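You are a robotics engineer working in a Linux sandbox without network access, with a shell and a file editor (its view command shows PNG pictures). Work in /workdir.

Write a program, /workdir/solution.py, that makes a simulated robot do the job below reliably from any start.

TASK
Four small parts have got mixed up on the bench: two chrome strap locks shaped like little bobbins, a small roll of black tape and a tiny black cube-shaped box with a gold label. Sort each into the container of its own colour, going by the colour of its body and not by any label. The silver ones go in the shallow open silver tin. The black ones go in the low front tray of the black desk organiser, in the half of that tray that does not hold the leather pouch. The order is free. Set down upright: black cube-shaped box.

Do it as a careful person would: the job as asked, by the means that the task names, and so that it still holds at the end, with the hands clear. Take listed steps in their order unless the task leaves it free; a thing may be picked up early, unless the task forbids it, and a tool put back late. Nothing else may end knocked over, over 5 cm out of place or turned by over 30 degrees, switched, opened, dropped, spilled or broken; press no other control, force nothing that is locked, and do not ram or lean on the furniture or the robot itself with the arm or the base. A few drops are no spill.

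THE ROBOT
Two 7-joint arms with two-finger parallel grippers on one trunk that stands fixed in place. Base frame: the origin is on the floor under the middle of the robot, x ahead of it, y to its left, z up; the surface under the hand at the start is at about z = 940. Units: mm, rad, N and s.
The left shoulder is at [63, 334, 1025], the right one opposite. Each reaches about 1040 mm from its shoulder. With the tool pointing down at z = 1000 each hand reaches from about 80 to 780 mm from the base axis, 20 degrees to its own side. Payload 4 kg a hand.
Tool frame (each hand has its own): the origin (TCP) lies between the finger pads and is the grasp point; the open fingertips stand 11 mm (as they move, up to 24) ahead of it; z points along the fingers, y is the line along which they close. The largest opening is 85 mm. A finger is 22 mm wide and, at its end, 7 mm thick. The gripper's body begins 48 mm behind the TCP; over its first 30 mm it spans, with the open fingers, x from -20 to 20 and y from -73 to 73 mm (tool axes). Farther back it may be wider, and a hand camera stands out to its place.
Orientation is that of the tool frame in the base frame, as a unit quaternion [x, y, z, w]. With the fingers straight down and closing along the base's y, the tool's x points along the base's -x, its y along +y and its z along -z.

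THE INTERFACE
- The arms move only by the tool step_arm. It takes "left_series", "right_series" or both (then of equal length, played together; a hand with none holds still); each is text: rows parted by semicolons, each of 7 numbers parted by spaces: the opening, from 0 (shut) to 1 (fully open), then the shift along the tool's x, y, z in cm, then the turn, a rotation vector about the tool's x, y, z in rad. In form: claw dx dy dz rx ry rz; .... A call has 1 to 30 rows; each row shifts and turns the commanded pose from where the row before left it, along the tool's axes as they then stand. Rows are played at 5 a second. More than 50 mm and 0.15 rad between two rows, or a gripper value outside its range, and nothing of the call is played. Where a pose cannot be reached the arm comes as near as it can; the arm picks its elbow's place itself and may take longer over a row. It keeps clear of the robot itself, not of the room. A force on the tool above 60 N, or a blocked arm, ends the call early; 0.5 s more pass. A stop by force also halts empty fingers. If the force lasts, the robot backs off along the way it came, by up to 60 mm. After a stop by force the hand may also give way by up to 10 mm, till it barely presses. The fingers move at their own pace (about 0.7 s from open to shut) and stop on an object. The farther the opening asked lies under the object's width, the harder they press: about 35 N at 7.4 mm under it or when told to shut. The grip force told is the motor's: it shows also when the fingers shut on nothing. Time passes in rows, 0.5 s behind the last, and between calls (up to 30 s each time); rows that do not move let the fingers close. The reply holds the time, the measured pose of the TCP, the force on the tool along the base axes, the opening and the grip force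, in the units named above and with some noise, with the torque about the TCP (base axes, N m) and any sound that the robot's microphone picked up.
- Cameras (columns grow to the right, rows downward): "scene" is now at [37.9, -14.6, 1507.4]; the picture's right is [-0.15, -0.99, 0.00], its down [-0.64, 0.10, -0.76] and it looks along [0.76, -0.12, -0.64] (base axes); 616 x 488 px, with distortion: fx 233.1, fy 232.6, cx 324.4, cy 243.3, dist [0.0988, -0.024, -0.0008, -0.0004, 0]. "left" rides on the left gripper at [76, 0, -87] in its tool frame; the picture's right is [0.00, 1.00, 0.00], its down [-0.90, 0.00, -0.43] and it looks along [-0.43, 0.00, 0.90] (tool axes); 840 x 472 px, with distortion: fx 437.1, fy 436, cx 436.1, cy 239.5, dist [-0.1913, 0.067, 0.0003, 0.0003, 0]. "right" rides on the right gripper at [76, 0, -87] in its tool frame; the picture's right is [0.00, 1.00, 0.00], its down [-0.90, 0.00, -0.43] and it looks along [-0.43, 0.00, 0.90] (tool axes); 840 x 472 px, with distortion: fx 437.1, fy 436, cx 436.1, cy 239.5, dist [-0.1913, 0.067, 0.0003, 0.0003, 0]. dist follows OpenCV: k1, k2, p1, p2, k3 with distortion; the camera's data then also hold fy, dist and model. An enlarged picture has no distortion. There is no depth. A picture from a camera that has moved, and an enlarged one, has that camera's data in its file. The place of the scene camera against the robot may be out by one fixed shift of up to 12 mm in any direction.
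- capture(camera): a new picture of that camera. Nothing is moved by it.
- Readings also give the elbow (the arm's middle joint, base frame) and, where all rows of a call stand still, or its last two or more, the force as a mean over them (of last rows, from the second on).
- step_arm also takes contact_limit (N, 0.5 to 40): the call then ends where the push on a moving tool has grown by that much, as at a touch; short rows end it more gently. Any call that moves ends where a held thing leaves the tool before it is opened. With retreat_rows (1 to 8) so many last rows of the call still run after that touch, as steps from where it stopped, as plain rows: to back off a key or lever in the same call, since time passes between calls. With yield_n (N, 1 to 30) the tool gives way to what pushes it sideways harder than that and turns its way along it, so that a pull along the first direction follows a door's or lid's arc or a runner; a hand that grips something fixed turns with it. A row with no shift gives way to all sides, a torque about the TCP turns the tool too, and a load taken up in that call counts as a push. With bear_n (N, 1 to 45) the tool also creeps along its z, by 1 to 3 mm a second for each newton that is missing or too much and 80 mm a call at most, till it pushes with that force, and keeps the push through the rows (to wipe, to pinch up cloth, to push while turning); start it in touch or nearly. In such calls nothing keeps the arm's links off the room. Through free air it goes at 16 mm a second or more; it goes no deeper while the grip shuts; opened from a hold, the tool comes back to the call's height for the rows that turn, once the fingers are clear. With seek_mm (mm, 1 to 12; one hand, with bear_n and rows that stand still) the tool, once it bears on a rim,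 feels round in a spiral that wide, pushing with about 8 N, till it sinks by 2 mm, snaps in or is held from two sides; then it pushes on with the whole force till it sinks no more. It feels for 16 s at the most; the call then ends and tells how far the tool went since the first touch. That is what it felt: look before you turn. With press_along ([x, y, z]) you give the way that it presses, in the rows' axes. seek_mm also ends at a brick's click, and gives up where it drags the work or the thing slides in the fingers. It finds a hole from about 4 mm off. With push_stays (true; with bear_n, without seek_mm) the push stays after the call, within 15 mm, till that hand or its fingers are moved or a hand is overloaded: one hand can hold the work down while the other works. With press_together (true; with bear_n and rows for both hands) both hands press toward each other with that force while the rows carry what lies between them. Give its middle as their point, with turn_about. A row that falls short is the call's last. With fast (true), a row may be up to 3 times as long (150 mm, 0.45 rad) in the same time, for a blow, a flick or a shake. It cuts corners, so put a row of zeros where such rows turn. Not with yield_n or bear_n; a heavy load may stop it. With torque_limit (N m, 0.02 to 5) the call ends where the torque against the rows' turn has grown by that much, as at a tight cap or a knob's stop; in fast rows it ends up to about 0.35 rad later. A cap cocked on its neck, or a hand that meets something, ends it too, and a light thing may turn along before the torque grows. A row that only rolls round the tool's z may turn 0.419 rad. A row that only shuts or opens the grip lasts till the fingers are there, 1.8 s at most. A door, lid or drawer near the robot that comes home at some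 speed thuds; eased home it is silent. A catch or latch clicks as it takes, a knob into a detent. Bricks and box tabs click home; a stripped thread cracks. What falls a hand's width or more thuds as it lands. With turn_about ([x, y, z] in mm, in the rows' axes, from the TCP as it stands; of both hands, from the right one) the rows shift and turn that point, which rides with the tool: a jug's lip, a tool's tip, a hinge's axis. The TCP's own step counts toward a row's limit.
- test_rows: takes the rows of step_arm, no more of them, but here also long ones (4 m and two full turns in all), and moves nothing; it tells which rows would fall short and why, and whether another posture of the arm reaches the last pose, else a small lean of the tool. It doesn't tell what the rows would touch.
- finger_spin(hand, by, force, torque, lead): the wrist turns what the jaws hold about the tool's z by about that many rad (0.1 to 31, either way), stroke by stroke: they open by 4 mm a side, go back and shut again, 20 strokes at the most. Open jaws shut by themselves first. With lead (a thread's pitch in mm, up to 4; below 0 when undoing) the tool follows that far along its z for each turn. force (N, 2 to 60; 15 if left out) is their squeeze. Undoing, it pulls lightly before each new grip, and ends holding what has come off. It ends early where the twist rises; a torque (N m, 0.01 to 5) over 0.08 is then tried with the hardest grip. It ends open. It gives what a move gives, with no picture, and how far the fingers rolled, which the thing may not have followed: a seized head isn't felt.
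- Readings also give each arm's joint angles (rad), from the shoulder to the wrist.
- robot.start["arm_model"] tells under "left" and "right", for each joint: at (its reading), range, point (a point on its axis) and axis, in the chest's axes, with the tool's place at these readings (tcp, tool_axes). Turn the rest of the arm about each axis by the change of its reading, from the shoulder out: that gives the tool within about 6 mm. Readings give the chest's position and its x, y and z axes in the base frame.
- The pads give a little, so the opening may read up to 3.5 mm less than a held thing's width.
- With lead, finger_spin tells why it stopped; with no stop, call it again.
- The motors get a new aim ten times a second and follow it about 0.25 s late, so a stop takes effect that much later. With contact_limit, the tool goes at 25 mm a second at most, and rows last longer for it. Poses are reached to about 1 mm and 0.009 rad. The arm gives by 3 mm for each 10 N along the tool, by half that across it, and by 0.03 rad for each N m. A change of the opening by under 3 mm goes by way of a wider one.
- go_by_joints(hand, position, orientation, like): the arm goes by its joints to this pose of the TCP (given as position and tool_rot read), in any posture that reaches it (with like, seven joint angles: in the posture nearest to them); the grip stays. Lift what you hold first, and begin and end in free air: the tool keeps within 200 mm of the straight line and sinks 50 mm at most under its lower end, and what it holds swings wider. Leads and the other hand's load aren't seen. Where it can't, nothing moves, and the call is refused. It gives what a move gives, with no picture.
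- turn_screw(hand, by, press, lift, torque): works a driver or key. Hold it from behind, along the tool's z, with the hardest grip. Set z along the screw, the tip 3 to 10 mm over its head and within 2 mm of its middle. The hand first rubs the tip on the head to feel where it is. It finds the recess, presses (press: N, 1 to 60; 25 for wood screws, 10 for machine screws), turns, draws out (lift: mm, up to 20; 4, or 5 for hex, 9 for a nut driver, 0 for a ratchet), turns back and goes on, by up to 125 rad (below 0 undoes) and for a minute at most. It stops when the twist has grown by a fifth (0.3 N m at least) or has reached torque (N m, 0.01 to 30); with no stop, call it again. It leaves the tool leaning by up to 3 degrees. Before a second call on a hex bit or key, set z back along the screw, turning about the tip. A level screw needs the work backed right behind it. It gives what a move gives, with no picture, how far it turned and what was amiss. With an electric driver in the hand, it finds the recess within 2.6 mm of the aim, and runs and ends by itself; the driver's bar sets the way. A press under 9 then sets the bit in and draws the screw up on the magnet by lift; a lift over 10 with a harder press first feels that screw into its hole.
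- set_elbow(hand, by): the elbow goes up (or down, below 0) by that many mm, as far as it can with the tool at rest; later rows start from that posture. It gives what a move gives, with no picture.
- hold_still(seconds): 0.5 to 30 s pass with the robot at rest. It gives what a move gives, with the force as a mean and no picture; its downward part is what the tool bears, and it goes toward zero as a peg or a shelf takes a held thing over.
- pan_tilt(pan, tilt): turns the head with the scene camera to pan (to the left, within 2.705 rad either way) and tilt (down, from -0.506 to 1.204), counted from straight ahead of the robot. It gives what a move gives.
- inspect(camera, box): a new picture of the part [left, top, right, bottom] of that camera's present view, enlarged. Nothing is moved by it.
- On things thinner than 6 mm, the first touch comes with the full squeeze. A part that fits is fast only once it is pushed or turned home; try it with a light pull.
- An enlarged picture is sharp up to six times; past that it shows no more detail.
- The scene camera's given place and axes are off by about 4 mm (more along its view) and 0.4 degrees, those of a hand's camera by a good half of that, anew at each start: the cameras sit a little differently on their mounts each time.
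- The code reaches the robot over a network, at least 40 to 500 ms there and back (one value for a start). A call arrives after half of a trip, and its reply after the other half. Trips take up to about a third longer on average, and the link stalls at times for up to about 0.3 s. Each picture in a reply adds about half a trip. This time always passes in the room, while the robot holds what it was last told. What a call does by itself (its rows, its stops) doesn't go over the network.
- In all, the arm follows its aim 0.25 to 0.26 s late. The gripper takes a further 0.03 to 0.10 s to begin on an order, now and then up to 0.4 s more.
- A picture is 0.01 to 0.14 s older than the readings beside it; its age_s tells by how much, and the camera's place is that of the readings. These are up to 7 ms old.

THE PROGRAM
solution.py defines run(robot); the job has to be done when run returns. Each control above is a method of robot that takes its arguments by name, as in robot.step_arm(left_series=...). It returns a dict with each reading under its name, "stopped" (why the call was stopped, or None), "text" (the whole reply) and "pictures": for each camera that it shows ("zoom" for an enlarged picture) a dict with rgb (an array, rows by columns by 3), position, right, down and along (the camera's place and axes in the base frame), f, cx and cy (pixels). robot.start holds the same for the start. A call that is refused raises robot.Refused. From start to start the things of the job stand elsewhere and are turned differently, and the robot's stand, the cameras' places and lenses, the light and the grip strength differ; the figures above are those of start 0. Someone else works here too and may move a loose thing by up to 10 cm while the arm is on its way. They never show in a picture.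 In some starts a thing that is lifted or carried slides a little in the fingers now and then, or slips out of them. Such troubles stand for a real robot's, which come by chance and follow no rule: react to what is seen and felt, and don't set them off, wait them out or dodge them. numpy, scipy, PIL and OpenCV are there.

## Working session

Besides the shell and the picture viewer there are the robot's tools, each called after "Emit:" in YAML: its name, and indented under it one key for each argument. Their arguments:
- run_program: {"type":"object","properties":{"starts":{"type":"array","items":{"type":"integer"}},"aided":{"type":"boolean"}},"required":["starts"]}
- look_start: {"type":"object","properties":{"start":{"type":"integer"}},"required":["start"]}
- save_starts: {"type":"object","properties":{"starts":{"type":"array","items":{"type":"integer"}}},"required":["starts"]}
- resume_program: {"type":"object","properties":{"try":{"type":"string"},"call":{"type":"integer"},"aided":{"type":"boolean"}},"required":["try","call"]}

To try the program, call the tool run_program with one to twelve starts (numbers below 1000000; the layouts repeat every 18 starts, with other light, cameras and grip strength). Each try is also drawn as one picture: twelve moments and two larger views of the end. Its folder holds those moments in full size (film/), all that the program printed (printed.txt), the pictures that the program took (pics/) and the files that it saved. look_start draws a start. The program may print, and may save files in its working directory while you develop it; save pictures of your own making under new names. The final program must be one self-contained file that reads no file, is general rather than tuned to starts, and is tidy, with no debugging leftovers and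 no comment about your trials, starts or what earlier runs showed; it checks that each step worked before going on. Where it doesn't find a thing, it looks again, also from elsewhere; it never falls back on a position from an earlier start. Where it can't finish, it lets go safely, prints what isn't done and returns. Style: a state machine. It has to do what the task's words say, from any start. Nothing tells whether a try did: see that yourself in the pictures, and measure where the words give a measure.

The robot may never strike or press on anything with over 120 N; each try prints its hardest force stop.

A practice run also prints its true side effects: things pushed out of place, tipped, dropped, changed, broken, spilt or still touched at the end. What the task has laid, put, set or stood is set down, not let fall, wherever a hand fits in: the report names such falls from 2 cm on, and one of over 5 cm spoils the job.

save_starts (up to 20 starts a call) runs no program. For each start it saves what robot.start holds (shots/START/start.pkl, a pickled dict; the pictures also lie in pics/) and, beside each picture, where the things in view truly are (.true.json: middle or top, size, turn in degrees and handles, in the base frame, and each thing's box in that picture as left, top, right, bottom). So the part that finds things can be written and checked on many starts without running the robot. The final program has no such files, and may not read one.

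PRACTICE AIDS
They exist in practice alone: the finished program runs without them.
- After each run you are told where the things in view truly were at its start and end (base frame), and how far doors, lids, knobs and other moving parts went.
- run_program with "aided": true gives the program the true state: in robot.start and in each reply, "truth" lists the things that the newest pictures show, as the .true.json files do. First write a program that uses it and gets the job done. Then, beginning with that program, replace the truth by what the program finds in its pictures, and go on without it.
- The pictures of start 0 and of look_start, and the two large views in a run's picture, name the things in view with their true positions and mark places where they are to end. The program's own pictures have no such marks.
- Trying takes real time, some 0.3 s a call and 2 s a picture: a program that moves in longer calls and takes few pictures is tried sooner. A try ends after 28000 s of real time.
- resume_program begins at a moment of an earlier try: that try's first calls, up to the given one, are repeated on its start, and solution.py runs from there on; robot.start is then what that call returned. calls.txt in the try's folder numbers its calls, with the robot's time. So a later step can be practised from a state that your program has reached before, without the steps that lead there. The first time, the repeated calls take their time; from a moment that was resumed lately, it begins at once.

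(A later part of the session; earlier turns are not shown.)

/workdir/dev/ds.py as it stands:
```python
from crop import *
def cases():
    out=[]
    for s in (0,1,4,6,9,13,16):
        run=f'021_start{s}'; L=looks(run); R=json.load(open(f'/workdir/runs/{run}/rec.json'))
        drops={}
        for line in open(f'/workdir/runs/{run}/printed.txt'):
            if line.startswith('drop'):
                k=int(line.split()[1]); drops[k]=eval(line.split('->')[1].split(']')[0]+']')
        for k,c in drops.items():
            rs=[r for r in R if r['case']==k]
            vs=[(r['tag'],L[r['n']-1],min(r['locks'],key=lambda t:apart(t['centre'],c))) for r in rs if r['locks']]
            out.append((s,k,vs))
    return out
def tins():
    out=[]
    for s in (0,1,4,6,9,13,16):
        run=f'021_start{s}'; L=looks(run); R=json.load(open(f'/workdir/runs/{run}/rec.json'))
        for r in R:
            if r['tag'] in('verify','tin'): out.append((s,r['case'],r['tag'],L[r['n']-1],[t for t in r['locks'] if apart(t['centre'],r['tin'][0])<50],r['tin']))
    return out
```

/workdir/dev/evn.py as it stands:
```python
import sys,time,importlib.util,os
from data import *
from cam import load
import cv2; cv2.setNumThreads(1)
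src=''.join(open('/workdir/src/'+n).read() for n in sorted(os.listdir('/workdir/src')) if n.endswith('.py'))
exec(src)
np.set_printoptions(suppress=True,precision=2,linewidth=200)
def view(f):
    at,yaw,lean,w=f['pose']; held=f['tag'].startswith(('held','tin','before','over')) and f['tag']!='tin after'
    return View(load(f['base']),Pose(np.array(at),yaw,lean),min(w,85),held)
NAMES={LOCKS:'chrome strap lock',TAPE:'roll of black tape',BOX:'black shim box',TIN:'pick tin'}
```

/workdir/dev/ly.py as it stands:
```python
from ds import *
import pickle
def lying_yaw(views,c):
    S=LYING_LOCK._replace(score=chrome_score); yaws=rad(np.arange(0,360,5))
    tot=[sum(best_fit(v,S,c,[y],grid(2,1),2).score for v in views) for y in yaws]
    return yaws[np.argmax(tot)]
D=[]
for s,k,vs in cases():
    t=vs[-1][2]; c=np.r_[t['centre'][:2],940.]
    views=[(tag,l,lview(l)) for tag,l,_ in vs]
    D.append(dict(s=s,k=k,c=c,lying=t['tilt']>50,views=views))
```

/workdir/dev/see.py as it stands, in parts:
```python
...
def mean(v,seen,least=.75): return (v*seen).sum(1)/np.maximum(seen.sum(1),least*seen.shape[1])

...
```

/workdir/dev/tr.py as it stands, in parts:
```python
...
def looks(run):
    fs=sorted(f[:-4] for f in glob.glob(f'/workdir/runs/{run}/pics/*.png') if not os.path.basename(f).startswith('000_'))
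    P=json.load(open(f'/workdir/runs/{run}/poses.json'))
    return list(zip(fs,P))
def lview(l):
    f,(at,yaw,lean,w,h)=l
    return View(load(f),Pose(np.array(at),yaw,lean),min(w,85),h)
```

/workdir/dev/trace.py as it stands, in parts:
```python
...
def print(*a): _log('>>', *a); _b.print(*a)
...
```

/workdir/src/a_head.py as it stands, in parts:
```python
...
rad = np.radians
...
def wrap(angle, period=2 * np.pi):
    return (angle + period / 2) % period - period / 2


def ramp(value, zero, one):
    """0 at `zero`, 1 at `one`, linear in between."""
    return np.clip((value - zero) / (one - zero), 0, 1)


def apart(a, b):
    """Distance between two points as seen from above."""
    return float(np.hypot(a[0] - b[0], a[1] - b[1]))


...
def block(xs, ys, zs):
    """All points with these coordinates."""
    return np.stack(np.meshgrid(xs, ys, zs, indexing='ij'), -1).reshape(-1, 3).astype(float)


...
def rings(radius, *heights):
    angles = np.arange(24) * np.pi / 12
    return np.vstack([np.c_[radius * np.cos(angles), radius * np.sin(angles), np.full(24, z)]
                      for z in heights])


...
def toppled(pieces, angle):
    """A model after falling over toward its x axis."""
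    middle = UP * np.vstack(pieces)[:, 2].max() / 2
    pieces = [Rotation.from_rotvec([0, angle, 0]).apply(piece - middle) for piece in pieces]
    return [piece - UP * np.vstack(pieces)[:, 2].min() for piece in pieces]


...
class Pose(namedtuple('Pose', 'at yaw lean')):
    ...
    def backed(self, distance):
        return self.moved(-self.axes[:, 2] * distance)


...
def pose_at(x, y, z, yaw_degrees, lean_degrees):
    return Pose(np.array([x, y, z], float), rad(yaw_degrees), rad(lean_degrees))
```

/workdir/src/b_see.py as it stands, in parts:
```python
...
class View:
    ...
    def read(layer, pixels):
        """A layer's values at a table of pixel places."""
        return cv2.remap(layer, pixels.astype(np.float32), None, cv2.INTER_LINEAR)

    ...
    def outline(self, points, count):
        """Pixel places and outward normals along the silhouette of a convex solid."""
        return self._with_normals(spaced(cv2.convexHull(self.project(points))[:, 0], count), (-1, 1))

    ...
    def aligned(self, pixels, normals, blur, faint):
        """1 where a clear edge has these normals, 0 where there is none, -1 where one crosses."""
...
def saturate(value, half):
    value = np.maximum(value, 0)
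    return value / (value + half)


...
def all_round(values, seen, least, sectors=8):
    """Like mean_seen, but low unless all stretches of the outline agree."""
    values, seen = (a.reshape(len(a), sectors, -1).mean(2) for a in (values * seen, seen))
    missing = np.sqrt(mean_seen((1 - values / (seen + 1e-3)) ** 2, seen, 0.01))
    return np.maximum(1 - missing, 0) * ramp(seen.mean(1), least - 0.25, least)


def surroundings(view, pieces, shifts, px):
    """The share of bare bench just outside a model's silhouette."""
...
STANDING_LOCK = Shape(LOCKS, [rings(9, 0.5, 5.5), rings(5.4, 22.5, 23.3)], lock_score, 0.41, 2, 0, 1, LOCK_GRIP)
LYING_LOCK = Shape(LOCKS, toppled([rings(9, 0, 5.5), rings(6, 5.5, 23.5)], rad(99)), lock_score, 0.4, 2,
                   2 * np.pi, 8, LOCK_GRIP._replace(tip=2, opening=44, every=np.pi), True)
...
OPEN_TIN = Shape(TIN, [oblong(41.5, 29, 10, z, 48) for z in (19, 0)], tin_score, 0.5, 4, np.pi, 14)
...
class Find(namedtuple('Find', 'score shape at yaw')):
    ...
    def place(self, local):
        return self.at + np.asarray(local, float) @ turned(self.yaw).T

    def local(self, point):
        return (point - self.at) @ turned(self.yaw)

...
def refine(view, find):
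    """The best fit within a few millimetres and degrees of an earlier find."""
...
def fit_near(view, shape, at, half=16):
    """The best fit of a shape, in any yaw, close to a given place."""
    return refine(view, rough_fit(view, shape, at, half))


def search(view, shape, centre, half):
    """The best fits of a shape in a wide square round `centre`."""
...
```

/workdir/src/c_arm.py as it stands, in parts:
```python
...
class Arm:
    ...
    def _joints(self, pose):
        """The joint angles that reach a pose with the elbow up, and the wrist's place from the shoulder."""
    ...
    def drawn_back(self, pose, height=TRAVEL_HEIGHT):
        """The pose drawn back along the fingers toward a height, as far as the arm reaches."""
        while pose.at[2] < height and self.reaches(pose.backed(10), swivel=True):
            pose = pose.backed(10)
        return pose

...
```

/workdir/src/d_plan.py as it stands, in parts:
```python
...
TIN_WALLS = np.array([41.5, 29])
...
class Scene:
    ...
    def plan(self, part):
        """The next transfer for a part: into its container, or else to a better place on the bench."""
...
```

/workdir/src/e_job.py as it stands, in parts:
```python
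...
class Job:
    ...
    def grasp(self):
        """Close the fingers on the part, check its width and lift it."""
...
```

View /tmp/a.png

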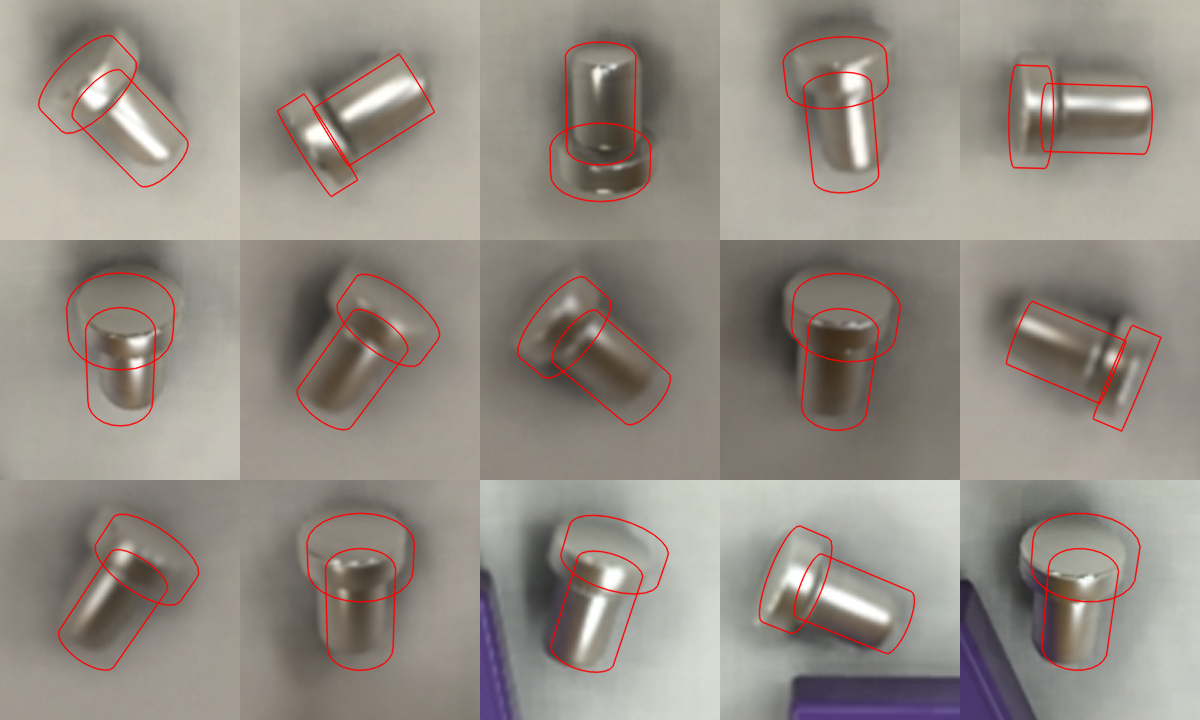

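```bash
cd /workdir/dev; cat > ly2.py <<'E'
from ly import *
from multiprocessing import Pool
def mk(n=16,sect=4,w=.7,faint=.02,joint=True):
    def sc(view,pieces,shifts,px,slack):
        outs=[view.outline(p,n) for p in pieces]
        score=1
        for (pixels,normals),(other,on) in zip(outs,outs[::-1]):
            free=(((pixels[:,None]-other)*on).sum(2).max(1)>0) if joint else np.ones(n,bool)
            pixels=pixels+shifts
            edges=view.aligned(pixels,normals,slack*px/3,faint)
            gl=saturate(view.read(view.busy,pixels-normals*px)-.008,.015)
            clear=view.read(view.clear,pixels)
            score=score*all_round(w*edges+(1-w)*gl,clear*free,0.0001,sect)*ramp(clear.mean(1),.65,.9)
        return score**.5
    return sc
def model(r=6,top=23.5,end=None):
    stem=rings(r,5.5,top) if end is None else np.vstack([rings(r,5.5,top-1.5),rings(end,top)])
    return toppled([rings(9,0,5.5),stem],rad(99))
ST=STANDING_LOCK._replace(score=chrome_score)
V={'old':LYING_LOCK._replace(score=chrome_score),
   'joint':LYING_LOCK._replace(score=mk()),
   'joint24':LYING_LOCK._replace(score=mk(24)),
   'j24 round':LYING_LOCK._replace(score=mk(24),pieces=model(6,23.5,4.3)),
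   'j24 r5.7':LYING_LOCK._replace(score=mk(24),pieces=model(5.7,23,4.3)),
   'j24 faint':LYING_LOCK._replace(score=mk(24,faint=.012),pieces=model(6,23.5,4.3)),
   'j24 16t':LYING_LOCK._replace(score=mk(24),pieces=model(6,23.5,4.3),turns=16),
   }
Y={(0,1):60,(0,2):20,(1,2):325,(1,3):260,(4,2):355,(6,4):185,(6,5):15,(9,1):145,(9,4):70,(9,5):260,(13,4):305,(13,5):140,(16,1):55,(16,3):95}
def job(name):
    S=V[name]; m={True:[],False:[]}; pe=[]; ye=[]; low=[]
    for d in D:
        vs=[v for t,_,v in d['views'] if t=='vantage']
        a=np.mean([fit_near(v,S,d['c']+[3,2,0],10).score for v in vs]); b=np.mean([fit_near(v,ST,d['c']+[3,2,0],10).score for v in vs])
        m[d['lying']].append((a,b))
        if d['lying']:
            for t,_,v in d['views'][1:]:
                f=fit_near(v,S,d['c']+[3,2,0]); pe.append(apart(f.at,d['c'])); ye.append(abs(np.degrees(wrap(f.yaw-rad(Y[d['s'],d['k']]))))); low.append(f.score)
    L,T=np.array(m[True]),np.array(m[False])
    return f"{name:10s} lying: score {L[:,0].min():.2f}/{L[:,0].mean():.2f} margin {np.sort(L[:,0]-L[:,1])[:4].round(2)}  standing: {T[:,1].min():.2f} margin {np.sort(T[:,0]-T[:,1]).round(2)} pos {np.percentile(pe,[50,90,100]).round(1)} yaw {np.percentile(ye,[50,90,100]).round()} single {np.percentile(low,[0,10,50]).round(2)}"
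if __name__=='__main__':
    for o in Pool(2).map(job,V): print(o)
E
python3 ly2.py
```

```text
old        lying: score 0.42/0.50 margin [0.08 0.08 0.09 0.09]  standing: 0.64 margin [-0.25 -0.25 -0.25 -0.24 -0.24] pos [3.1 6.8 9.6] yaw [  4. 169. 178.] single [0.27 0.4  0.47]
joint      lying: score 0.43/0.52 margin [-0.02  0.02  0.1   0.12]  standing: 0.64 margin [-0.3  -0.29 -0.29 -0.27 -0.26] pos [3.  5.2 8.5] yaw [  3. 112. 180.] single [0.38 0.44 0.53]
joint24    lying: score 0.40/0.52 margin [-0.05  0.01  0.07  0.11]  standing: 0.64 margin [-0.31 -0.29 -0.29 -0.28 -0.27] pos [3.2 4.9 8.4] yaw [  3. 111. 180.] single [0.38 0.42 0.54]
j24 round  lying: score 0.41/0.52 margin [-0.03  0.02  0.09  0.13]  standing: 0.64 margin [-0.29 -0.28 -0.27 -0.27 -0.25] pos [ 3.2  5.6 10.1] yaw [  4. 106. 180.] single [0.23 0.44 0.54]
j24 r5.7   lying: score 0.45/0.53 margin [0.02 0.03 0.09 0.13]  standing: 0.64 margin [-0.3  -0.28 -0.26 -0.25 -0.24] pos [2.9 5.  9.5] yaw [  3.  35. 178.] single [0.24 0.45 0.54]
j24 faint  lying: score 0.46/0.56 margin [0.01 0.04 0.12 0.17]  standing: 0.64 margin [-0.25 -0.23 -0.21 -0.2  -0.2 ] pos [ 3.1  5.2 10.1] yaw [  4. 163. 180.] single [0.44 0.47 0.58]
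j24 16t    lying: score 0.45/0.53 margin [0.03 0.08 0.09 0.13]  standing: 0.64 margin [-0.28 -0.27 -0.27 -0.27 -0.24] pos [ 2.6  5.6 10. ] yaw [  3.  16. 175.] single [0.39 0.45 0.54]
```

```bash
cd /workdir/dev; cat > ly3.py <<'E'
from ly2 import *
def wrapscore(ch, lo=0.2, hi=0.8, floor=0):
    def sc(view,pieces,shifts,px,slack):
        inner = np.vstack([p - n * px for p, n in (view.outline(piece, 16) for piece in pieces)]) + shifts
        tone, tint = np.sort(view.read(view.tone, inner)), np.sort(view.read(view.tint, inner))
        darkest, middle = tone[:, 3], tone[:, 16]
        silver = ramp(middle - darkest, 1.1, 0.7) * ramp(middle, -1.2, -0.8) * ramp(tint[:, -5], 0.7, 0.45)
        alone = floor+(1-floor)*ramp(surroundings(view, pieces, shifts, px), lo, hi)
        return ch(view,pieces,shifts,px,slack)*silver*alone
    return sc
J=mk(24)
W={'old':LYING_LOCK,'old16':LYING_LOCK._replace(turns=16),'j16':LYING_LOCK._replace(score=wrapscore(J),pieces=model(5.7,23,4.3),turns=16)}
def conf(views,find,n):
    fits=sorted((refine(v,find) for v in views),key=lambda f:-f.score)[:n]
    return fits[0]._replace(score=np.mean([max(f.score,.5*fits[0].score) for f in fits]),at=np.mean([f.at for f in fits],0))
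def job(i):
    d=D[i]; o=f"{d['s']:2d} {d['k']} {'L' if d['lying'] else 'S'}"
    lead=d['views'][0][2]; vs=[v for t,_,v in d['views'] if t=='vantage']
    st=[f for f in search(lead,STANDING_LOCK,d['c']+[20,20,0],140)]
    hit=lambda fs:max([f.score for f in fs if apart(f.at,d['c'])<14],default=0)
    b=max((conf(vs,fit_near(v,STANDING_LOCK,d['c']),3) for v in vs),key=lambda f:f.score)
    o+=f" st lead {hit(st):.2f} conf {b.score:.2f}"
    for name,S in W.items():
        fs=search(lead,S,d['c']+[20,20,0],140)
        false=max([f.score for f in fs if apart(f.at,d['c'])>=14],default=0)
        a=max((conf(vs,fit_near(v,S,d['c']+[3,2,0]),3) for v in vs),key=lambda f:f.score)
        o+=f" | {hit(fs):.2f}/{false:.2f} c{a.score:.2f}"
        if d['lying']:
            f=a
            for t,_,v in d['views'][1+len(vs):]: f=refine(v,f)
            o+=f" e{apart(a.at,d['c']):.0f},{apart(f.at,d['c']):.0f} y{np.degrees(wrap(f.yaw-rad(Y[d['s'],d['k']]))):4.0f} n{f.score:.2f}"
    return o
if __name__=='__main__':
    for o in Pool(2).map(job,range(len(D))): print(o)
E
time python3 ly3.py
```

```text
 0 1 L st lead 0.47 conf 0.38 | 0.45/0.52 c0.54 e2,2 y  -0 n0.37 | 0.43/0.53 c0.55 e2,2 y  -1 n0.37 | 0.46/0.64 c0.54 e3,2 y   1 n0.53
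 0 2 L st lead 0.34 conf 0.32 | 0.45/0.41 c0.42 e2,4 y   5 n0.36 | 0.46/0.41 c0.42 e2,4 y   5 n0.36 | 0.54/0.42 c0.49 e3,2 y   6 n0.43
 1 2 L st lead 0.34 conf 0.36 | 0.50/0.39 c0.49 e3,3 y  -3 n0.40 | 0.50/0.39 c0.49 e3,3 y  -3 n0.40 | 0.56/0.49 c0.56 e3,2 y   1 n0.58
 1 3 L st lead 0.33 conf 0.32 | 0.48/0.26 c0.45 e3,4 y  -2 n0.40 | 0.48/0.26 c0.44 e3,4 y   0 n0.40 | 0.48/0.33 c0.50 e4,2 y  -2 n0.56
 4 2 L st lead 0.33 conf 0.33 | 0.44/0.36 c0.43 e6,6 y -13 n0.35 | 0.44/0.37 c0.43 e6,6 y -12 n0.35 | 0.57/0.42 c0.49 e5,3 y   3 n0.45
 6 1 S st lead 0.67 conf 0.66 | 0.40/0.38 c0.40 | 0.40/0.39 c0.38 | 0.38/0.44 c0.37
 6 2 S st lead 0.66 conf 0.67 | 0.42/0.38 c0.38 | 0.42/0.38 c0.38 | 0.40/0.43 c0.37
 6 4 L st lead 0.48 conf 0.39 | 0.51/0.41 c0.47 e4,4 y   7 n0.47 | 0.51/0.42 c0.47 e4,4 y   7 n0.47 | 0.63/0.48 c0.53 e9,4 y   4 n0.58
 6 5 L st lead 0.50 conf 0.40 | 0.51/0.44 c0.49 e7,4 y  -8 n0.43 | 0.51/0.44 c0.49 e7,4 y  -7 n0.43 | 0.59/0.47 c0.60 e4,3 y  -3 n0.60
 9 1 L st lead 0.49 conf 0.45 | 0.55/0.34 c0.55 e2,2 y  -1 n0.35 | 0.55/0.51 c0.55 e2,1 y  -3 n0.36 | 0.46/0.60 c0.48 e2,1 y  -4 n0.51
 9 2 S st lead 0.58 conf 0.64 | 0.53/0.38 c0.37 | 0.53/0.38 c0.37 | 0.65/0.39 c0.39
 9 4 L st lead 0.51 conf 0.41 | 0.56/0.52 c0.55 e2,2 y  -8 n0.41 | 0.57/0.52 c0.55 e2,2 y   1 n0.39 | 0.52/0.64 c0.52 e2,1 y  -0 n0.55
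 9 5 L st lead 0.36 conf 0.35 | 0.55/0.50 c0.52 e1,2 y   1 n0.42 | 0.55/0.50 c0.52 e1,2 y   0 n0.42 | 0.52/0.54 c0.56 e2,1 y  -0 n0.61
13 1 S st lead 0.64 conf 0.66 | 0.40/0.37 c0.40 | 0.41/0.37 c0.38 | 0.36/0.45 c0.35
13 2 S st lead 0.64 conf 0.64 | 0.41/0.34 c0.38 | 0.41/0.40 c0.37 | 0.41/0.45 c0.38
13 4 L st lead 0.30 conf 0.33 | 0.62/0.35 c0.58 e1,9 y  -5 n0.29 | 0.62/0.35 c0.58 e1,9 y  -5 n0.29 | 0.67/0.42 c0.58 e1,8 y -16 n0.36
13 5 L st lead 0.41 conf 0.39 | 0.61/0.43 c0.55 e1,1 y  -1 n0.43 | 0.61/0.43 c0.55 e1,1 y  -1 n0.43 | 0.61/0.47 c0.60 e1,1 y  -4 n0.64
16 1 L st lead 0.27 conf 0.36 | 0.43/0.27 c0.50 e1,1 y   3 n0.50 | 0.43/0.26 c0.50 e1,1 y   3 n0.50 | 0.55/0.31 c0.51 e1,1 y   0 n0.51
16 3 L st lead 0.36 conf 0.33 | 0.45/0.30 c0.47 e1,4 y   5 n0.45 | 0.45/0.30 c0.47 e0,5 y   5 n0.43 | 0.44/0.27 c0.45 e1,6 y   2 n0.55
real	1m25.910s
user	2m29.335s
sys	0m3.293s
```

```bash
cd /workdir/dev; cat > ly4.py <<'E'
from ly3 import *
import re
T=[(f'{s}/{k}{tag[0]}',l,[(t['centre'],t['tilt']>50) for t in ls],tin) for s,k,tag,l,ls,tin in tins()]
L=looks('020_start2')
T+=[(f'2/{n}',L[n-1],[([692,-129,952],True)],[[707.8,-127.8,940],rad(5)]) for n in (49,50,52,53)]
for s in (3,8,9,10,11,14,15,16,17):
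    run=f'019_start{s}'; L=looks(run); last=None; placed=[]
    for line in open(f'/workdir/runs/{run}/log.txt'):
        if 'look #' in line: last=int(line.split('#')[1])
        m=re.match(r'\s+-> strap lock \S+ \[(.*?)\] \S+ True tin tin \S+ \[(.*?)\] (\S+)',line)
        if m:
            placed.append((np.array(m[1].split(),float),False))
            if len(placed)==1: T.append((f'n{s}',L[last-1],list(placed),[np.array(m[2].split(),float),rad(float(m[3]))]))
S3={'st':STANDING_LOCK._replace(score=chrome_score),'old':LYING_LOCK._replace(score=chrome_score),'j16':LYING_LOCK._replace(score=J,pieces=model(5.7,23,4.3),turns=16)}
def job(i):
    name,l,ls,(at,yaw)=T[i]; v=lview(l); tin=fit_near(v,OPEN_TIN,np.array(at,float)); o=f'{name:7s}'+''.join('L' if ly else 'S' for _,ly in ls).ljust(3)
    for n,S in S3.items():
        fs=[fit_near(v,S,p,8) for p in tin.place(block((-24,-8,8,24),(-10,10),[4]))]
        fs=[f for f in fs if (abs(tin.local(f.at)[:2])<TIN_WALLS-7).all()]
        o+=f' | {n} '+','.join(f"{max([f.score for f in fs if apart(f.at,c)<10],default=0):.2f}" for c,_ in ls)+f" f{max([f.score for f in fs if all(apart(f.at,c)>16 for c,_ in ls)],default=0):.2f}"
    return o
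if __name__=='__main__':
    for o in Pool(2).map(job,range(len(T))): print(o)
E
time python3 ly4.py
```

```text
1/4v   L   | st 0.29 f0.32 | old 0.56 f0.40 | j16 0.67 f0.44
1/4t   L   | st 0.34 f0.23 | old 0.57 f0.43 | j16 0.74 f0.43
1/4t   L   | st 0.00 f0.41 | old 0.55 f0.45 | j16 0.63 f0.46
1/4t   L   | st 0.44 f0.27 | old 0.56 f0.42 | j16 0.60 f0.40
6/3v   S   | st 0.70 f0.31 | old 0.59 f0.39 | j16 0.70 f0.47
6/3t   S   | st 0.66 f0.37 | old 0.63 f0.42 | j16 0.69 f0.45
6/3t   S   | st 0.46 f0.30 | old 0.60 f0.39 | j16 0.54 f0.57
6/6v   LS  | st 0.50,0.66 f0.00 | old 0.50,0.48 f0.00 | j16 0.80,0.59 f0.52
6/6t   LS  | st 0.44,0.67 f0.35 | old 0.48,0.65 f0.00 | j16 0.68,0.69 f0.52
6/6t   LS  | st 0.38,0.44 f0.00 | old 0.56,0.58 f0.48 | j16 0.80,0.55 f0.57
9/3v   S   | st 0.68 f0.30 | old 0.49 f0.39 | j16 0.54 f0.44
9/3t   S   | st 0.71 f0.31 | old 0.54 f0.38 | j16 0.50 f0.42
9/3t   S   | st 0.66 f0.26 | old 0.46 f0.43 | j16 0.48 f0.45
9/3t   S   | st 0.59 f0.32 | old 0.51 f0.50 | j16 0.41 f0.49
9/6v   LS  | st 0.00,0.66 f0.33 | old 0.37,0.52 f0.46 | j16 0.56,0.64 f0.24
9/6t   LS  | st 0.43,0.70 f0.20 | old 0.63,0.55 f0.00 | j16 0.73,0.53 f0.36
9/6t   LS  | st 0.49,0.65 f0.29 | old 0.73,0.47 f0.43 | j16 0.81,0.47 f0.45
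9/6t   LS  | st 0.39,0.63 f0.32 | old 0.70,0.51 f0.52 | j16 0.83,0.38 f0.49
13/3v  S   | st 0.62 f0.27 | old 0.58 f0.30 | j16 0.66 f0.34
13/3t  S   | st 0.67 f0.33 | old 0.57 f0.47 | j16 0.70 f0.44
13/3t  S   | st 0.61 f0.34 | old 0.66 f0.38 | j16 0.66 f0.47
2/49   L   | st 0.42 f0.38 | old 0.50 f0.48 | j16 0.76 f0.44
2/50   L   | st 0.39 f0.39 | old 0.54 f0.46 | j16 0.76 f0.45
2/52   L   | st 0.35 f0.39 | old 0.53 f0.48 | j16 0.73 f0.46
2/53   L   | st 0.35 f0.28 | old 0.42 f0.45 | j16 0.58 f0.52
n3     S   | st 0.56 f0.33 | old 0.43 f0.46 | j16 0.40 f0.40
n8     S   | st 0.62 f0.35 | old 0.41 f0.42 | j16 0.44 f0.38
n9     S   | st 0.67 f0.35 | old 0.52 f0.44 | j16 0.60 f0.44
n10    S   | st 0.72 f0.34 | old 0.66 f0.41 | j16 0.79 f0.50
n11    S   | st 0.49 f0.27 | old 0.41 f0.52 | j16 0.57 f0.39
n14    S   | st 0.64 f0.31 | old 0.45 f0.44 | j16 0.46 f0.41
n15    S   | st 0.57 f0.31 | old 0.64 f0.34 | j16 0.59 f0.42
n16    S   | st 0.51 f0.31 | old 0.49 f0.45 | j16 0.39 f0.39
n17    S   | st 0.55 f0.33 | old 0.43 f0.42 | j16 0.40 f0.39
real	0m28.505s
user	0m36.029s
sys	0m1.934s
```

```bash
cd /workdir/dev; cat > ly5.py <<'E'
import ly3, ly4
from ly3 import *
def vis(view,pieces,shifts,px,slack,n=24):
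    score=1; front=None
    for piece in sorted(pieces,key=lambda p:np.linalg.norm(p.mean(0)-view.eye)):
        pixels,normals=view.outline(piece,n)
        shown=True if front is None else ((pixels[:,None]-front[0])*front[1]).sum(2).max(1)>0
        front=pixels,normals
        pixels=pixels+shifts
        edges=view.aligned(pixels,normals,slack*px/3,.02)
        gl=saturate(view.read(view.busy,pixels-normals*px)-.008,.015)
        clear=view.read(view.clear,pixels)
        score=score*all_round(.7*edges+.3*gl,clear*shown,0.0001,4)*ramp(clear.mean(1),.65,.9)
    return score**.5
ly4.S3.clear(); ly4.S3.update(vis=LYING_LOCK._replace(score=vis,pieces=model(5.7,23,4.3),turns=16),j=LYING_LOCK._replace(score=J,pieces=model(5.7,23),turns=16))
ly3.W.clear(); ly3.W.update(vis=LYING_LOCK._replace(score=wrapscore(vis),pieces=model(5.7,23,4.3),turns=16),j=LYING_LOCK._replace(score=wrapscore(J),pieces=model(5.7,23),turns=16))
if __name__=='__main__':
    for o in Pool(2).map(ly4.job,range(len(ly4.T))):
        if 'L' in o: print(o)
    for o in Pool(2).map(ly3.job,range(len(D))): print(o[:7],o[19:])
E
time python3 ly5.py
```

```text
1/4v   L   | vis 0.63 f0.37 | j 0.68 f0.46
1/4t   L   | vis 0.66 f0.42 | j 0.74 f0.42
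1/4t   L   | vis 0.57 f0.48 | j 0.60 f0.46
1/4t   L   | vis 0.59 f0.39 | j 0.60 f0.39
6/6v   LS  | vis 0.44,0.57 f0.00 | j 0.77,0.55 f0.49
6/6t   LS  | vis 0.57,0.68 f0.42 | j 0.67,0.68 f0.51
6/6t   LS  | vis 0.73,0.53 f0.00 | j 0.78,0.54 f0.00
9/6v   LS  | vis 0.57,0.59 f0.26 | j 0.41,0.58 f0.33
9/6t   LS  | vis 0.67,0.51 f0.27 | j 0.73,0.55 f0.35
9/6t   LS  | vis 0.76,0.46 f0.40 | j 0.81,0.46 f0.46
9/6t   LS  | vis 0.81,0.34 f0.51 | j 0.83,0.41 f0.42
2/49   L   | vis 0.67 f0.45 | j 0.74 f0.46
2/50   L   | vis 0.66 f0.47 | j 0.74 f0.45
2/52   L   | vis 0.62 f0.49 | j 0.70 f0.45
2/53   L   | vis 0.49 f0.50 | j 0.56 f0.51
 0 1 L   conf 0.38 | 0.47/0.59 c0.55 e2,1 y   2 n0.51 | 0.44/0.60 c0.52 e2,1 y   2 n0.53
 0 2 L   conf 0.32 | 0.46/0.30 c0.45 e3,4 y   5 n0.42 | 0.56/0.44 c0.49 e2,4 y   6 n0.44
 1 2 L   conf 0.36 | 0.58/0.44 c0.56 e3,2 y  -1 n0.50 | 0.54/0.44 c0.56 e3,3 y  -1 n0.60
 1 3 L   conf 0.32 | 0.47/0.28 c0.47 e3,3 y  -2 n0.49 | 0.46/0.34 c0.49 e3,3 y  -3 n0.59
 4 2 L   conf 0.33 | 0.54/0.35 c0.47 e5,3 y   3 n0.41 | 0.56/0.43 c0.50 e5,3 y   2 n0.47
 6 1 S   conf 0.66 | 0.37/0.38 c0.37 | 0.35/0.45 c0.36
 6 2 S   conf 0.67 | 0.42/0.38 c0.35 | 0.37/0.45 c0.36
 6 4 L   conf 0.39 | 0.62/0.44 c0.52 e6,4 y   3 n0.63 | 0.61/0.49 c0.51 e9,4 y   5 n0.59
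 6 5 L   conf 0.40 | 0.57/0.44 c0.58 e6,3 y  -3 n0.57 | 0.60/0.46 c0.61 e5,4 y  -3 n0.62
 9 1 L   conf 0.45 | 0.48/0.54 c0.49 e2,1 y  -1 n0.47 | 0.45/0.59 c0.47 e2,1 y  -3 n0.49
 9 2 S   conf 0.64 | 0.59/0.39 c0.38 | 0.59/0.41 c0.35
 9 4 L   conf 0.41 | 0.55/0.59 c0.56 e2,1 y  -2 n0.52 | 0.49/0.64 c0.52 e2,1 y  -2 n0.53
 9 5 L   conf 0.35 | 0.55/0.48 c0.57 e2,1 y  -0 n0.53 | 0.50/0.57 c0.56 e2,1 y  -1 n0.61
13 1 S   conf 0.66 | 0.39/0.35 c0.36 | 0.35/0.48 c0.35
13 2 S   conf 0.64 | 0.43/0.36 c0.38 | 0.36/0.47 c0.35
13 4 L   conf 0.33 | 0.67/0.35 c0.60 e1,8 y -13 n0.36 | 0.66/0.43 c0.60 e1,9 y -19 n0.30
13 5 L   conf 0.39 | 0.61/0.42 c0.59 e1,1 y   2 n0.60 | 0.59/0.47 c0.59 e1,1 y  -3 n0.61
16 1 L   conf 0.36 | 0.50/0.29 c0.52 e1,1 y  -3 n0.52 | 0.57/0.32 c0.51 e1,1 y  -1 n0.51
16 3 L   conf 0.33 | 0.44/0.25 c0.47 e1,4 y   5 n0.54 | 0.43/0.29 c0.45 e1,4 y   5 n0.59
real	1m33.576s
user	2m34.429s
sys	0m3.626s
```

```bash
cd /workdir; grep -B3 "fell short" runs/020_start5/log.txt | grep "move" | cut -c1-170 | awk '!s[$5$6$7$8$9]++' | head -8; grep -l "fell short" runs/*/log.txt; cat dev/pl.py; grep -h -- "-> box" runs/020*/log.txt runs/00[5-8]*/log.txt | cut -c1-70 | head -20; grep -l -- "-> box.*False" runs/*/log.txt
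```

```text
    move right t=92.8 goal [ 420 -300 1150] y-15 l0 at [ 421 -300 1152] y-15 l-0 w 85.2 g 0.1 F [-1.2, -0.1, -0.5] q [ 0.02  0.12 -0.07  1.39  0.    1.64  2.8 ] 
    move left t=100.8 goal [ 210 -308 1040] y0 l14 at [ 208 -303 1052] y0 l14 w 76.6 g 0.0 F [-1.1, -0.6, -0.2] q [ 1.36  0.95 -0.52  0.42  0.68  1.82  1.63] 
    move right t=258.7 goal [ 210  -71 1131] y-15 l45 at [ 231  -77 1109] y-15 l45 w 85.2 g 0.1 F [-0.7, -0.7, 0.1] q [ 1.36  0.06 -0.36  1.89  0.73  1.57  1.01] 
runs/020_start5/log.txt
from evn import *
import pickle
class R:
    class Refused(Exception): pass
def mk(s):
    rb=R(); rb.start=pickle.load(open(f'/workdir/shots/{s%18}/start.pkl','rb')); J=Job(rb); sc=J.scene
    bare,P,tin,tray=pickle.load(open(f'/tmp/scene{s}.pkl','rb')); sc.map.bare=bare
    for p,(at,yaw) in zip(sc.parts,P): p.find=Find(1,ON_BENCH[p.kind][0],at,yaw)
    sc.tin=Find(1,OPEN_TIN,*tin); sc.tray=Find(1,FRONT_TRAY,*tray); sc.free_side=-1
    return J,sc
if __name__=='__main__':
    ims=[]
    for s in (0,11,13,14):
        J,sc=mk(s); im=np.dstack([sc.map.bare*255]*3).astype(np.uint8)
        for p in sc.parts:
            c=((p.find.at[:2]-[100,-640])/4).astype(int); cv2.circle(im,(int(c[1]),int(c[0])),2,(0,0,255),-1)
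        ims.append(cv2.resize(im[::-1,::-1],None,fx=2,fy=2,interpolation=0))
        for p in sc.parts[:2]:
            room=sc.room(p); print(s,p.find.at)
            for lean in (0,8,16,24,32,40):
                g=sorted((round(c,2),round(np.degrees(q.yaw))) for c,q in sc._grasps(J.right,p.find,lean,room))
                r=sorted((round(c,2),round(np.degrees(q.yaw))) for c,q,_ in sc._releases(J.right,TIN,sc._spots(p,p.find),lean,room))
                print('   ',lean,[(float(a),b) for a,b in g[:3]],[(float(a),b) for a,b in r[:3]])
    cv2.imwrite('/tmp/a.png',np.vstack([np.hstack(ims[:2]),np.hstack(ims[2:])]))
  -> box 0.73 [666.8 -33.7 940. ] -25 False tin tin 0.79 [519.  -92.6 
  -> box 0.76 [717.  189.9 948. ] 0 True tin tin 0.79 [519.  -92.6 940
  -> box 0.74 [699.2 101.6 940. ] -2 False tin tin 0.72 [699.5 -64.  9
  -> box 0.80 [812.9 238.  948. ] 0 True tin tin 0.72 [699.5 -64.  940
  -> box 0.69 [648.1 102.2 940. ] 0 False tin tin 0.64 [662.8 -77.8 94
  -> box 0.76 [763.1 239.  948. ] 0 True tin tin 0.64 [662.8 -77.8 940
  -> box 0.82 [ 451.1 -268.9  940. ] 0 False tin tin 0.61 [ 704.8 -128
  -> box 0.81 [772.4 192.3 948. ] 0 True tin tin 0.61 [ 704.8 -128.6  
  -> box(lying) 0.77 [541.  -56.1 940. ] -14 False tin tin 0.73 [652.7
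  -> box(lying) 71.11 [ 360. -110.  940.] -15 False tin tin 0.73 [652.
  -> box 90.00 [ 360. -110.  940.] -15 False tin tin 0.73 [652.7 -63.8
  -> box 0.81 [ 520.2 -219.4  940. ] -1 False tin tin 0.75 [721.1 -61.
runs/010_start3/log.txt
runs/010_start8/log.txt
runs/020_start1/log.txt
runs/020_start12/log.txt
runs/020_start14/log.txt
runs/020_start2/log.txt
runs/020_start5/log.txt
runs/020_start6/log.txt
```

```bash
cd /workdir; grep -n "FORCED DROP box" -A45 runs/020_start5/log.txt | sed 's/ F \[.*\] q / q /' | cut -c1-165 | sed 's/  */ /g' | tail -42 | grep -v "grip\|^[0-9]*-CHOOSE"; grep -n "Setback" runs/020_start5/log.txt | head -5; ls /tmp/scene*.pkl | wc -l
```

```text
172- move left t=191.1 goal [ 579 -28 1129] y-1 l14 at [ 580 -26 1129] y-1 l14 w 20.9 g 0.1 q [ 0.58 0.7 -0.28 0.63 0.35 1.65 2.43] 
174- swing left t=195.7 goal [ 480 330 1220] y15 l15 at [ 481 329 1220] y15 l15 w 84.9 g 0.0 q [ 0.04 0.09 -0.02 1.24 0.09 1.56 2.82] 
175-SEARCH
176- move left t=199.4 goal [ 575 -17 1110] y-19 l10 at [ 574 -15 1110] y-19 l10 w 84.9 g 0.1 q [ 0.54 0.68 -0.22 0.71 0.2 1.6 2.79] 
177- look #33
178- move left t=202.2 goal [ 514 -44 1110] y-24 l10 at [ 512 -43 1110] y-24 l10 w 84.9 g 0.0 q [ 0.59 0.57 -0.26 0.9 0.21 1.52 2.76] 
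179- look #34
180- move left t=205.0 goal [ 513 -64 1110] y16 l10 at [ 511 -63 1110] y16 l10 w 84.9 g 0.0 q [ 0.75 0.68 -0.11 0.7 0.22 1.69 2.07] 
181- look #35
182- -> box(lying) 0.77 [541. -56.1 940. ] -14 False tin tin 0.73 [652.7 -63.8 940. ] -1
184- left None box(lying) 0.77 [541. -56.1 940. ] -14 grasp [541 -56 971] y-14 l0 release [ 360 -110 971] y-15 l0
185-APPROACH
186- move left t=209.9 goal [ 541 -56 1046] y-14 l0 at [ 538 -56 1043] y-14 l0 w 58.1 g 0.0 q [ 0.61 0.81 -0.2 0.65 0.14 1.69 2.65] 
187- look #36
188- move left t=211.6 goal [ 541 -57 1001] y-14 l0 at [540 -57 999] y-14 l0 w 58.1 g 0.1 q [ 0.6 0.81 -0.21 0.79 0.15 1.55 2.64] 
189- look #37
190- left None box(lying) 0.83 [541.4 -57.1 940. ] -14 grasp [541 -57 971] y-14 l0 release [ 360 -110 971] y-15 l0
191-GRASP
192- move left t=214.1 goal [541 -57 971] y-14 l0 at [541 -58 971] y-14 l-0 w 58.1 g 0.0 q [ 0.59 0.82 -0.21 0.86 0.15 1.47 2.63] 
194- move left t=216.9 goal [ 541 -57 1029] y-14 l0 at [ 540 -58 1028] y-14 l-0 w 32.1 g 27.8 q [ 0.61 0.82 -0.22 0.68 0.16 1.65 2.64] 
195-CARRY
196- move left t=218.9 goal [ 360 -110 1029] y-15 l0 at [ 360 -109 1029] y-15 l-0 w 32.1 g 27.6 q [ 0.84 0.57 -0.25 1.15 0.14 1.44 2.33] 
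197-SET_DOWN
198- move left t=221.6 goal [ 360 -110 985] y-15 l0 at [ 359 -111 986] y-15 l-0 w 32.1 g 27.9 q [ 0.83 0.6 -0.26 1.25 0.14 1.32 2.32] 
199- move left t=224.2 goal [ 360 -110 959] y-15 l0 at [ 359 -110 971] y-15 l-0 w 32.1 g 27.8 q [ 0.83 0.61 -0.26 1.28 0.15 1.28 2.32] stopped in row 10 (l
201- move left t=226.4 goal [ 360 -110 991] y-15 l0 at [ 358 -110 991] y-15 l0 w 41.0 g 0.0 q [ 0.83 0.59 -0.26 1.25 0.15 1.32 2.31] 
202-VERIFY
203- -> box(lying) 71.11 [ 360. -110. 940.] -15 False tin tin 0.73 [652.7 -63.8 940. ] -1
205- right None box(lying) 71.11 [ 360. -110. 940.] -15 grasp [ 376 -114 972] y-15 l-45 release [ 347 -106 972] y-15 l45
206-APPROACH
207- move left t=230.7 goal [ 480 330 1220] y15 l15 at [ 482 329 1220] y15 l15 w 85.0 g 0.2 q [0.08 0.09 0.03 1.24 0.07 1.56 2.84] 
208- swing right t=234.4 goal [ 420 -300 1150] y-15 l0 at [ 420 -300 1150] y-15 l0 w 85.2 g 0.1 q [ 0.03 0.11 -0.06 1.4 0.01 1.62 2.79] 
209- move right t=236.9 goal [ 427 -128 1025] y-15 l-45 at [ 428 -130 1026] y-15 l-45 w 58.2 g 0.0 q [ 0.18 0.78 -0.13 1.05 -0.33 1.98 2.55] 
210- look #38
211- move right t=238.6 goal [ 396 -121 993] y-15 l-45 at [ 396 -121 994] y-15 l-45 w 58.2 g 0.1 q [ 0.21 0.73 -0.11 1.26 -0.34 1.83 2.59] 
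212- look #39
213- right None box(lying) 0.73 [ 360.4 -111. 940. ] -17 grasp [ 376 -116 972] y-17 l-45 release [ 347 -106 972] y-15 l45
90:>> Setback in APPROACH: the left arm fell short
117:>> Setback in CARRY: forced drop
169:>> Setback in CARRY: forced drop
231:>> Setback in APPROACH: the right arm fell short
235:>> Setback in RECOVER: the right arm fell short
20
```

```bash
cd /workdir; sed -n '214,236p' runs/020_start5/log.txt | sed 's/ F \[.*\] q / q /' | cut -c1-150 | sed 's/  */ /g'; sed -n 86,89p runs/020_start5/log.txt | cut -c1-120; cd dev; python3 - <<'E'
from pl import *
J,sc=mk(5)
for p in (pose_at(231,-77,1109,-15,45),pose_at(210,-71,1131,-15,45)):
    j,w=J.right._joints(p); print(j.round(2),(w+J.right.shoulder).round(),np.linalg.norm(w), J.right.hand, J.right.upper, J.right.fore)
for p in (pose_at(208,-303,1052,0,14),pose_at(210,-308,1040,0,14)):
    j,w=J.left._joints(p); print(j.round(2),(w+J.left.shoulder).round(),np.linalg.norm(w))
# smallest wrist radius from the trunk axis in nominal plans
out=[]
for s in range(18):
    J,sc=mk(s)
    for p in sc.parts:
        t=sc.plan(p); a=t.arm
        for q in (t.grasp,t.grasp.backed(75),a.drawn_back(t.grasp)):
            w=a._joints(q)[1]+a.shoulder; out.append((round(np.hypot(*w[:2])),s,a.side[0],*w.round().astype(int).tolist()))
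        p.find=t.target; p.done=True
print(sorted(out)[:14])
E
```

```text
GRASP
 move right t=241.2 goal [ 376 -116 972] y-17 l-45 at [ 376 -115 971] y-16 l-45 w 58.2 g 0.0 q [ 0.21 0.72 -0.12 1.37 -0.35 1.72 2.59] 
 grip right t=242.5 goal (21,) at [ 376 -115 971] y-16 l-45 w 32.2 g 27.5 q [ 0.21 0.72 -0.12 1.37 -0.35 1.72 2.59] 
 move right t=244.4 goal [ 432 -132 1030] y-17 l-45 at [ 432 -132 1029] y-17 l-45 w 32.2 g 27.2 q [ 0.17 0.78 -0.12 1.05 -0.34 1.98 2.54] 
CARRY
 move right t=248.1 goal [ 309 -96 1030] y-15 l45 at [ 309 -95 1029] y-15 l45 w 32.2 g 27.7 q [ 1.24 0.12 -0.22 2.12 0.87 1.22 0.97] 
SET_DOWN
 move right t=251.4 goal [ 346 -106 986] y-15 l45 at [ 346 -106 986] y-15 l45 w 32.2 g 27.4 q [ 1.17 0.2 -0.16 2.21 1. 1.05 0.89] 
 move right t=253.3 goal [ 346 -106 960] y-15 l45 at [ 346 -106 978] y-15 l45 w 32.2 g 27.7 q [ 1.17 0.22 -0.16 2.22 1.02 1.03 0.85] stopped
 grip right t=254.4 goal (41.2,) at [ 346 -106 978] y-15 l45 w 41.1 g 0.0 q [ 1.17 0.22 -0.16 2.22 1.02 1.03 0.85] 
 move right t=255.2 goal [ 346 -106 992] y-15 l45 at [ 347 -107 991] y-15 l45 w 41.1 g 0.1 q [ 1.16 0.18 -0.17 2.2 0.99 1.06 0.91] 
VERIFY
 -> box 90.00 [ 360. -110. 940.] -15 False tin tin 0.73 [652.7 -63.8 940. ] -1
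CHOOSE
 left organiser box 90.00 [ 360. -110. 940.] -15 grasp [ 357 -109 973] y-15 l14 release [714 243 981] y-1 l14
APPROACH
 move right t=256.9 goal [ 420 -300 1150] y-15 l0 at [ 230 -77 1109] y-15 l45 w 85.2 g 0.0 q [ 1.36 0.06 -0.36 1.89 0.73 1.57 1.02] 
>> Setback in APPROACH: the right arm fell short
RECOVER
 grip right t=257.8 goal (85.0,) at [ 231 -77 1109] y-15 l45 w 85.2 g 0.0 q [ 1.36 0.06 -0.36 1.89 0.73 1.57 1.01] 
 move right t=258.7 goal [ 210 -71 1131] y-15 l45 at [ 231 -77 1109] y-15 l45 w 85.2 g 0.1 q [ 1.36 0.06 -0.36 1.89 0.73 1.57 1.01] 
>> Setback in RECOVER: the right arm fell short
RECOVER
APPROACH
    move right t=92.8 goal [ 420 -300 1150] y-15 l0 at [ 421 -300 1152] y-15 l-0 w 85.2 g 0.1 F [-1.2, -0.1, -0.5] q [ 0
    swing right t=96.6 goal [ 250 -680 1170] y-85 l0 at [ 250 -680 1170] y-85 l-0 w 85.2 g 0.1 F [0.2, -0.2, 0.5] q [-1.
    move left t=100.8 goal [ 210 -308 1040] y0 l14 at [ 208 -303 1052] y0 l14 w 76.6 g 0.0 F [-1.1, -0.6, -0.2] q [ 1.36
[1.72 0.05 0.   1.9  0.   1.57 1.02] [  20.  -20. 1328.] 435.26005667744175 309.5002100160838 420.8289557528094 314.42089625214163
[1.78 0.05 0.   1.83 0.   1.66 1.02] [  -1.  -14. 1350.] 457.5868238835125 309.5002100160838 420.8289557528094 314.42089625214163
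[1.46 0.92 0.   0.41 0.   1.77 1.73] [ 133. -303. 1352.] 720.1443334469221
[1.46 0.94 0.   0.42 0.   1.75 1.73] [ 135. -308. 1340.] 719.425190169558
[(170, 16, 'l', 128, -112, 1419), (189, 11, 'l', 144, -122, 1433), (195, 8, 'l', 68, -183, 1433), (196, 9, 'l', 96, -170, 1433), (196, 16, 'l', 161, -112, 1329), (203, 11, 'l', 167, -116, 1341), (204, 8, 'l', 91, -183, 1341), (207, 10, 'r', 103, -179, 1427), (208, 9, 'l', 119, -170, 1341), (213, 8, 'l', 109, -183, 1268), (214, 10, 'r', 125, -173, 1345), (215, 11, 'l', 184, -111, 1268), (217, 16, 'l', 186, -112, 1259), (219, 9, 'l', 138, -170, 1268)]
```

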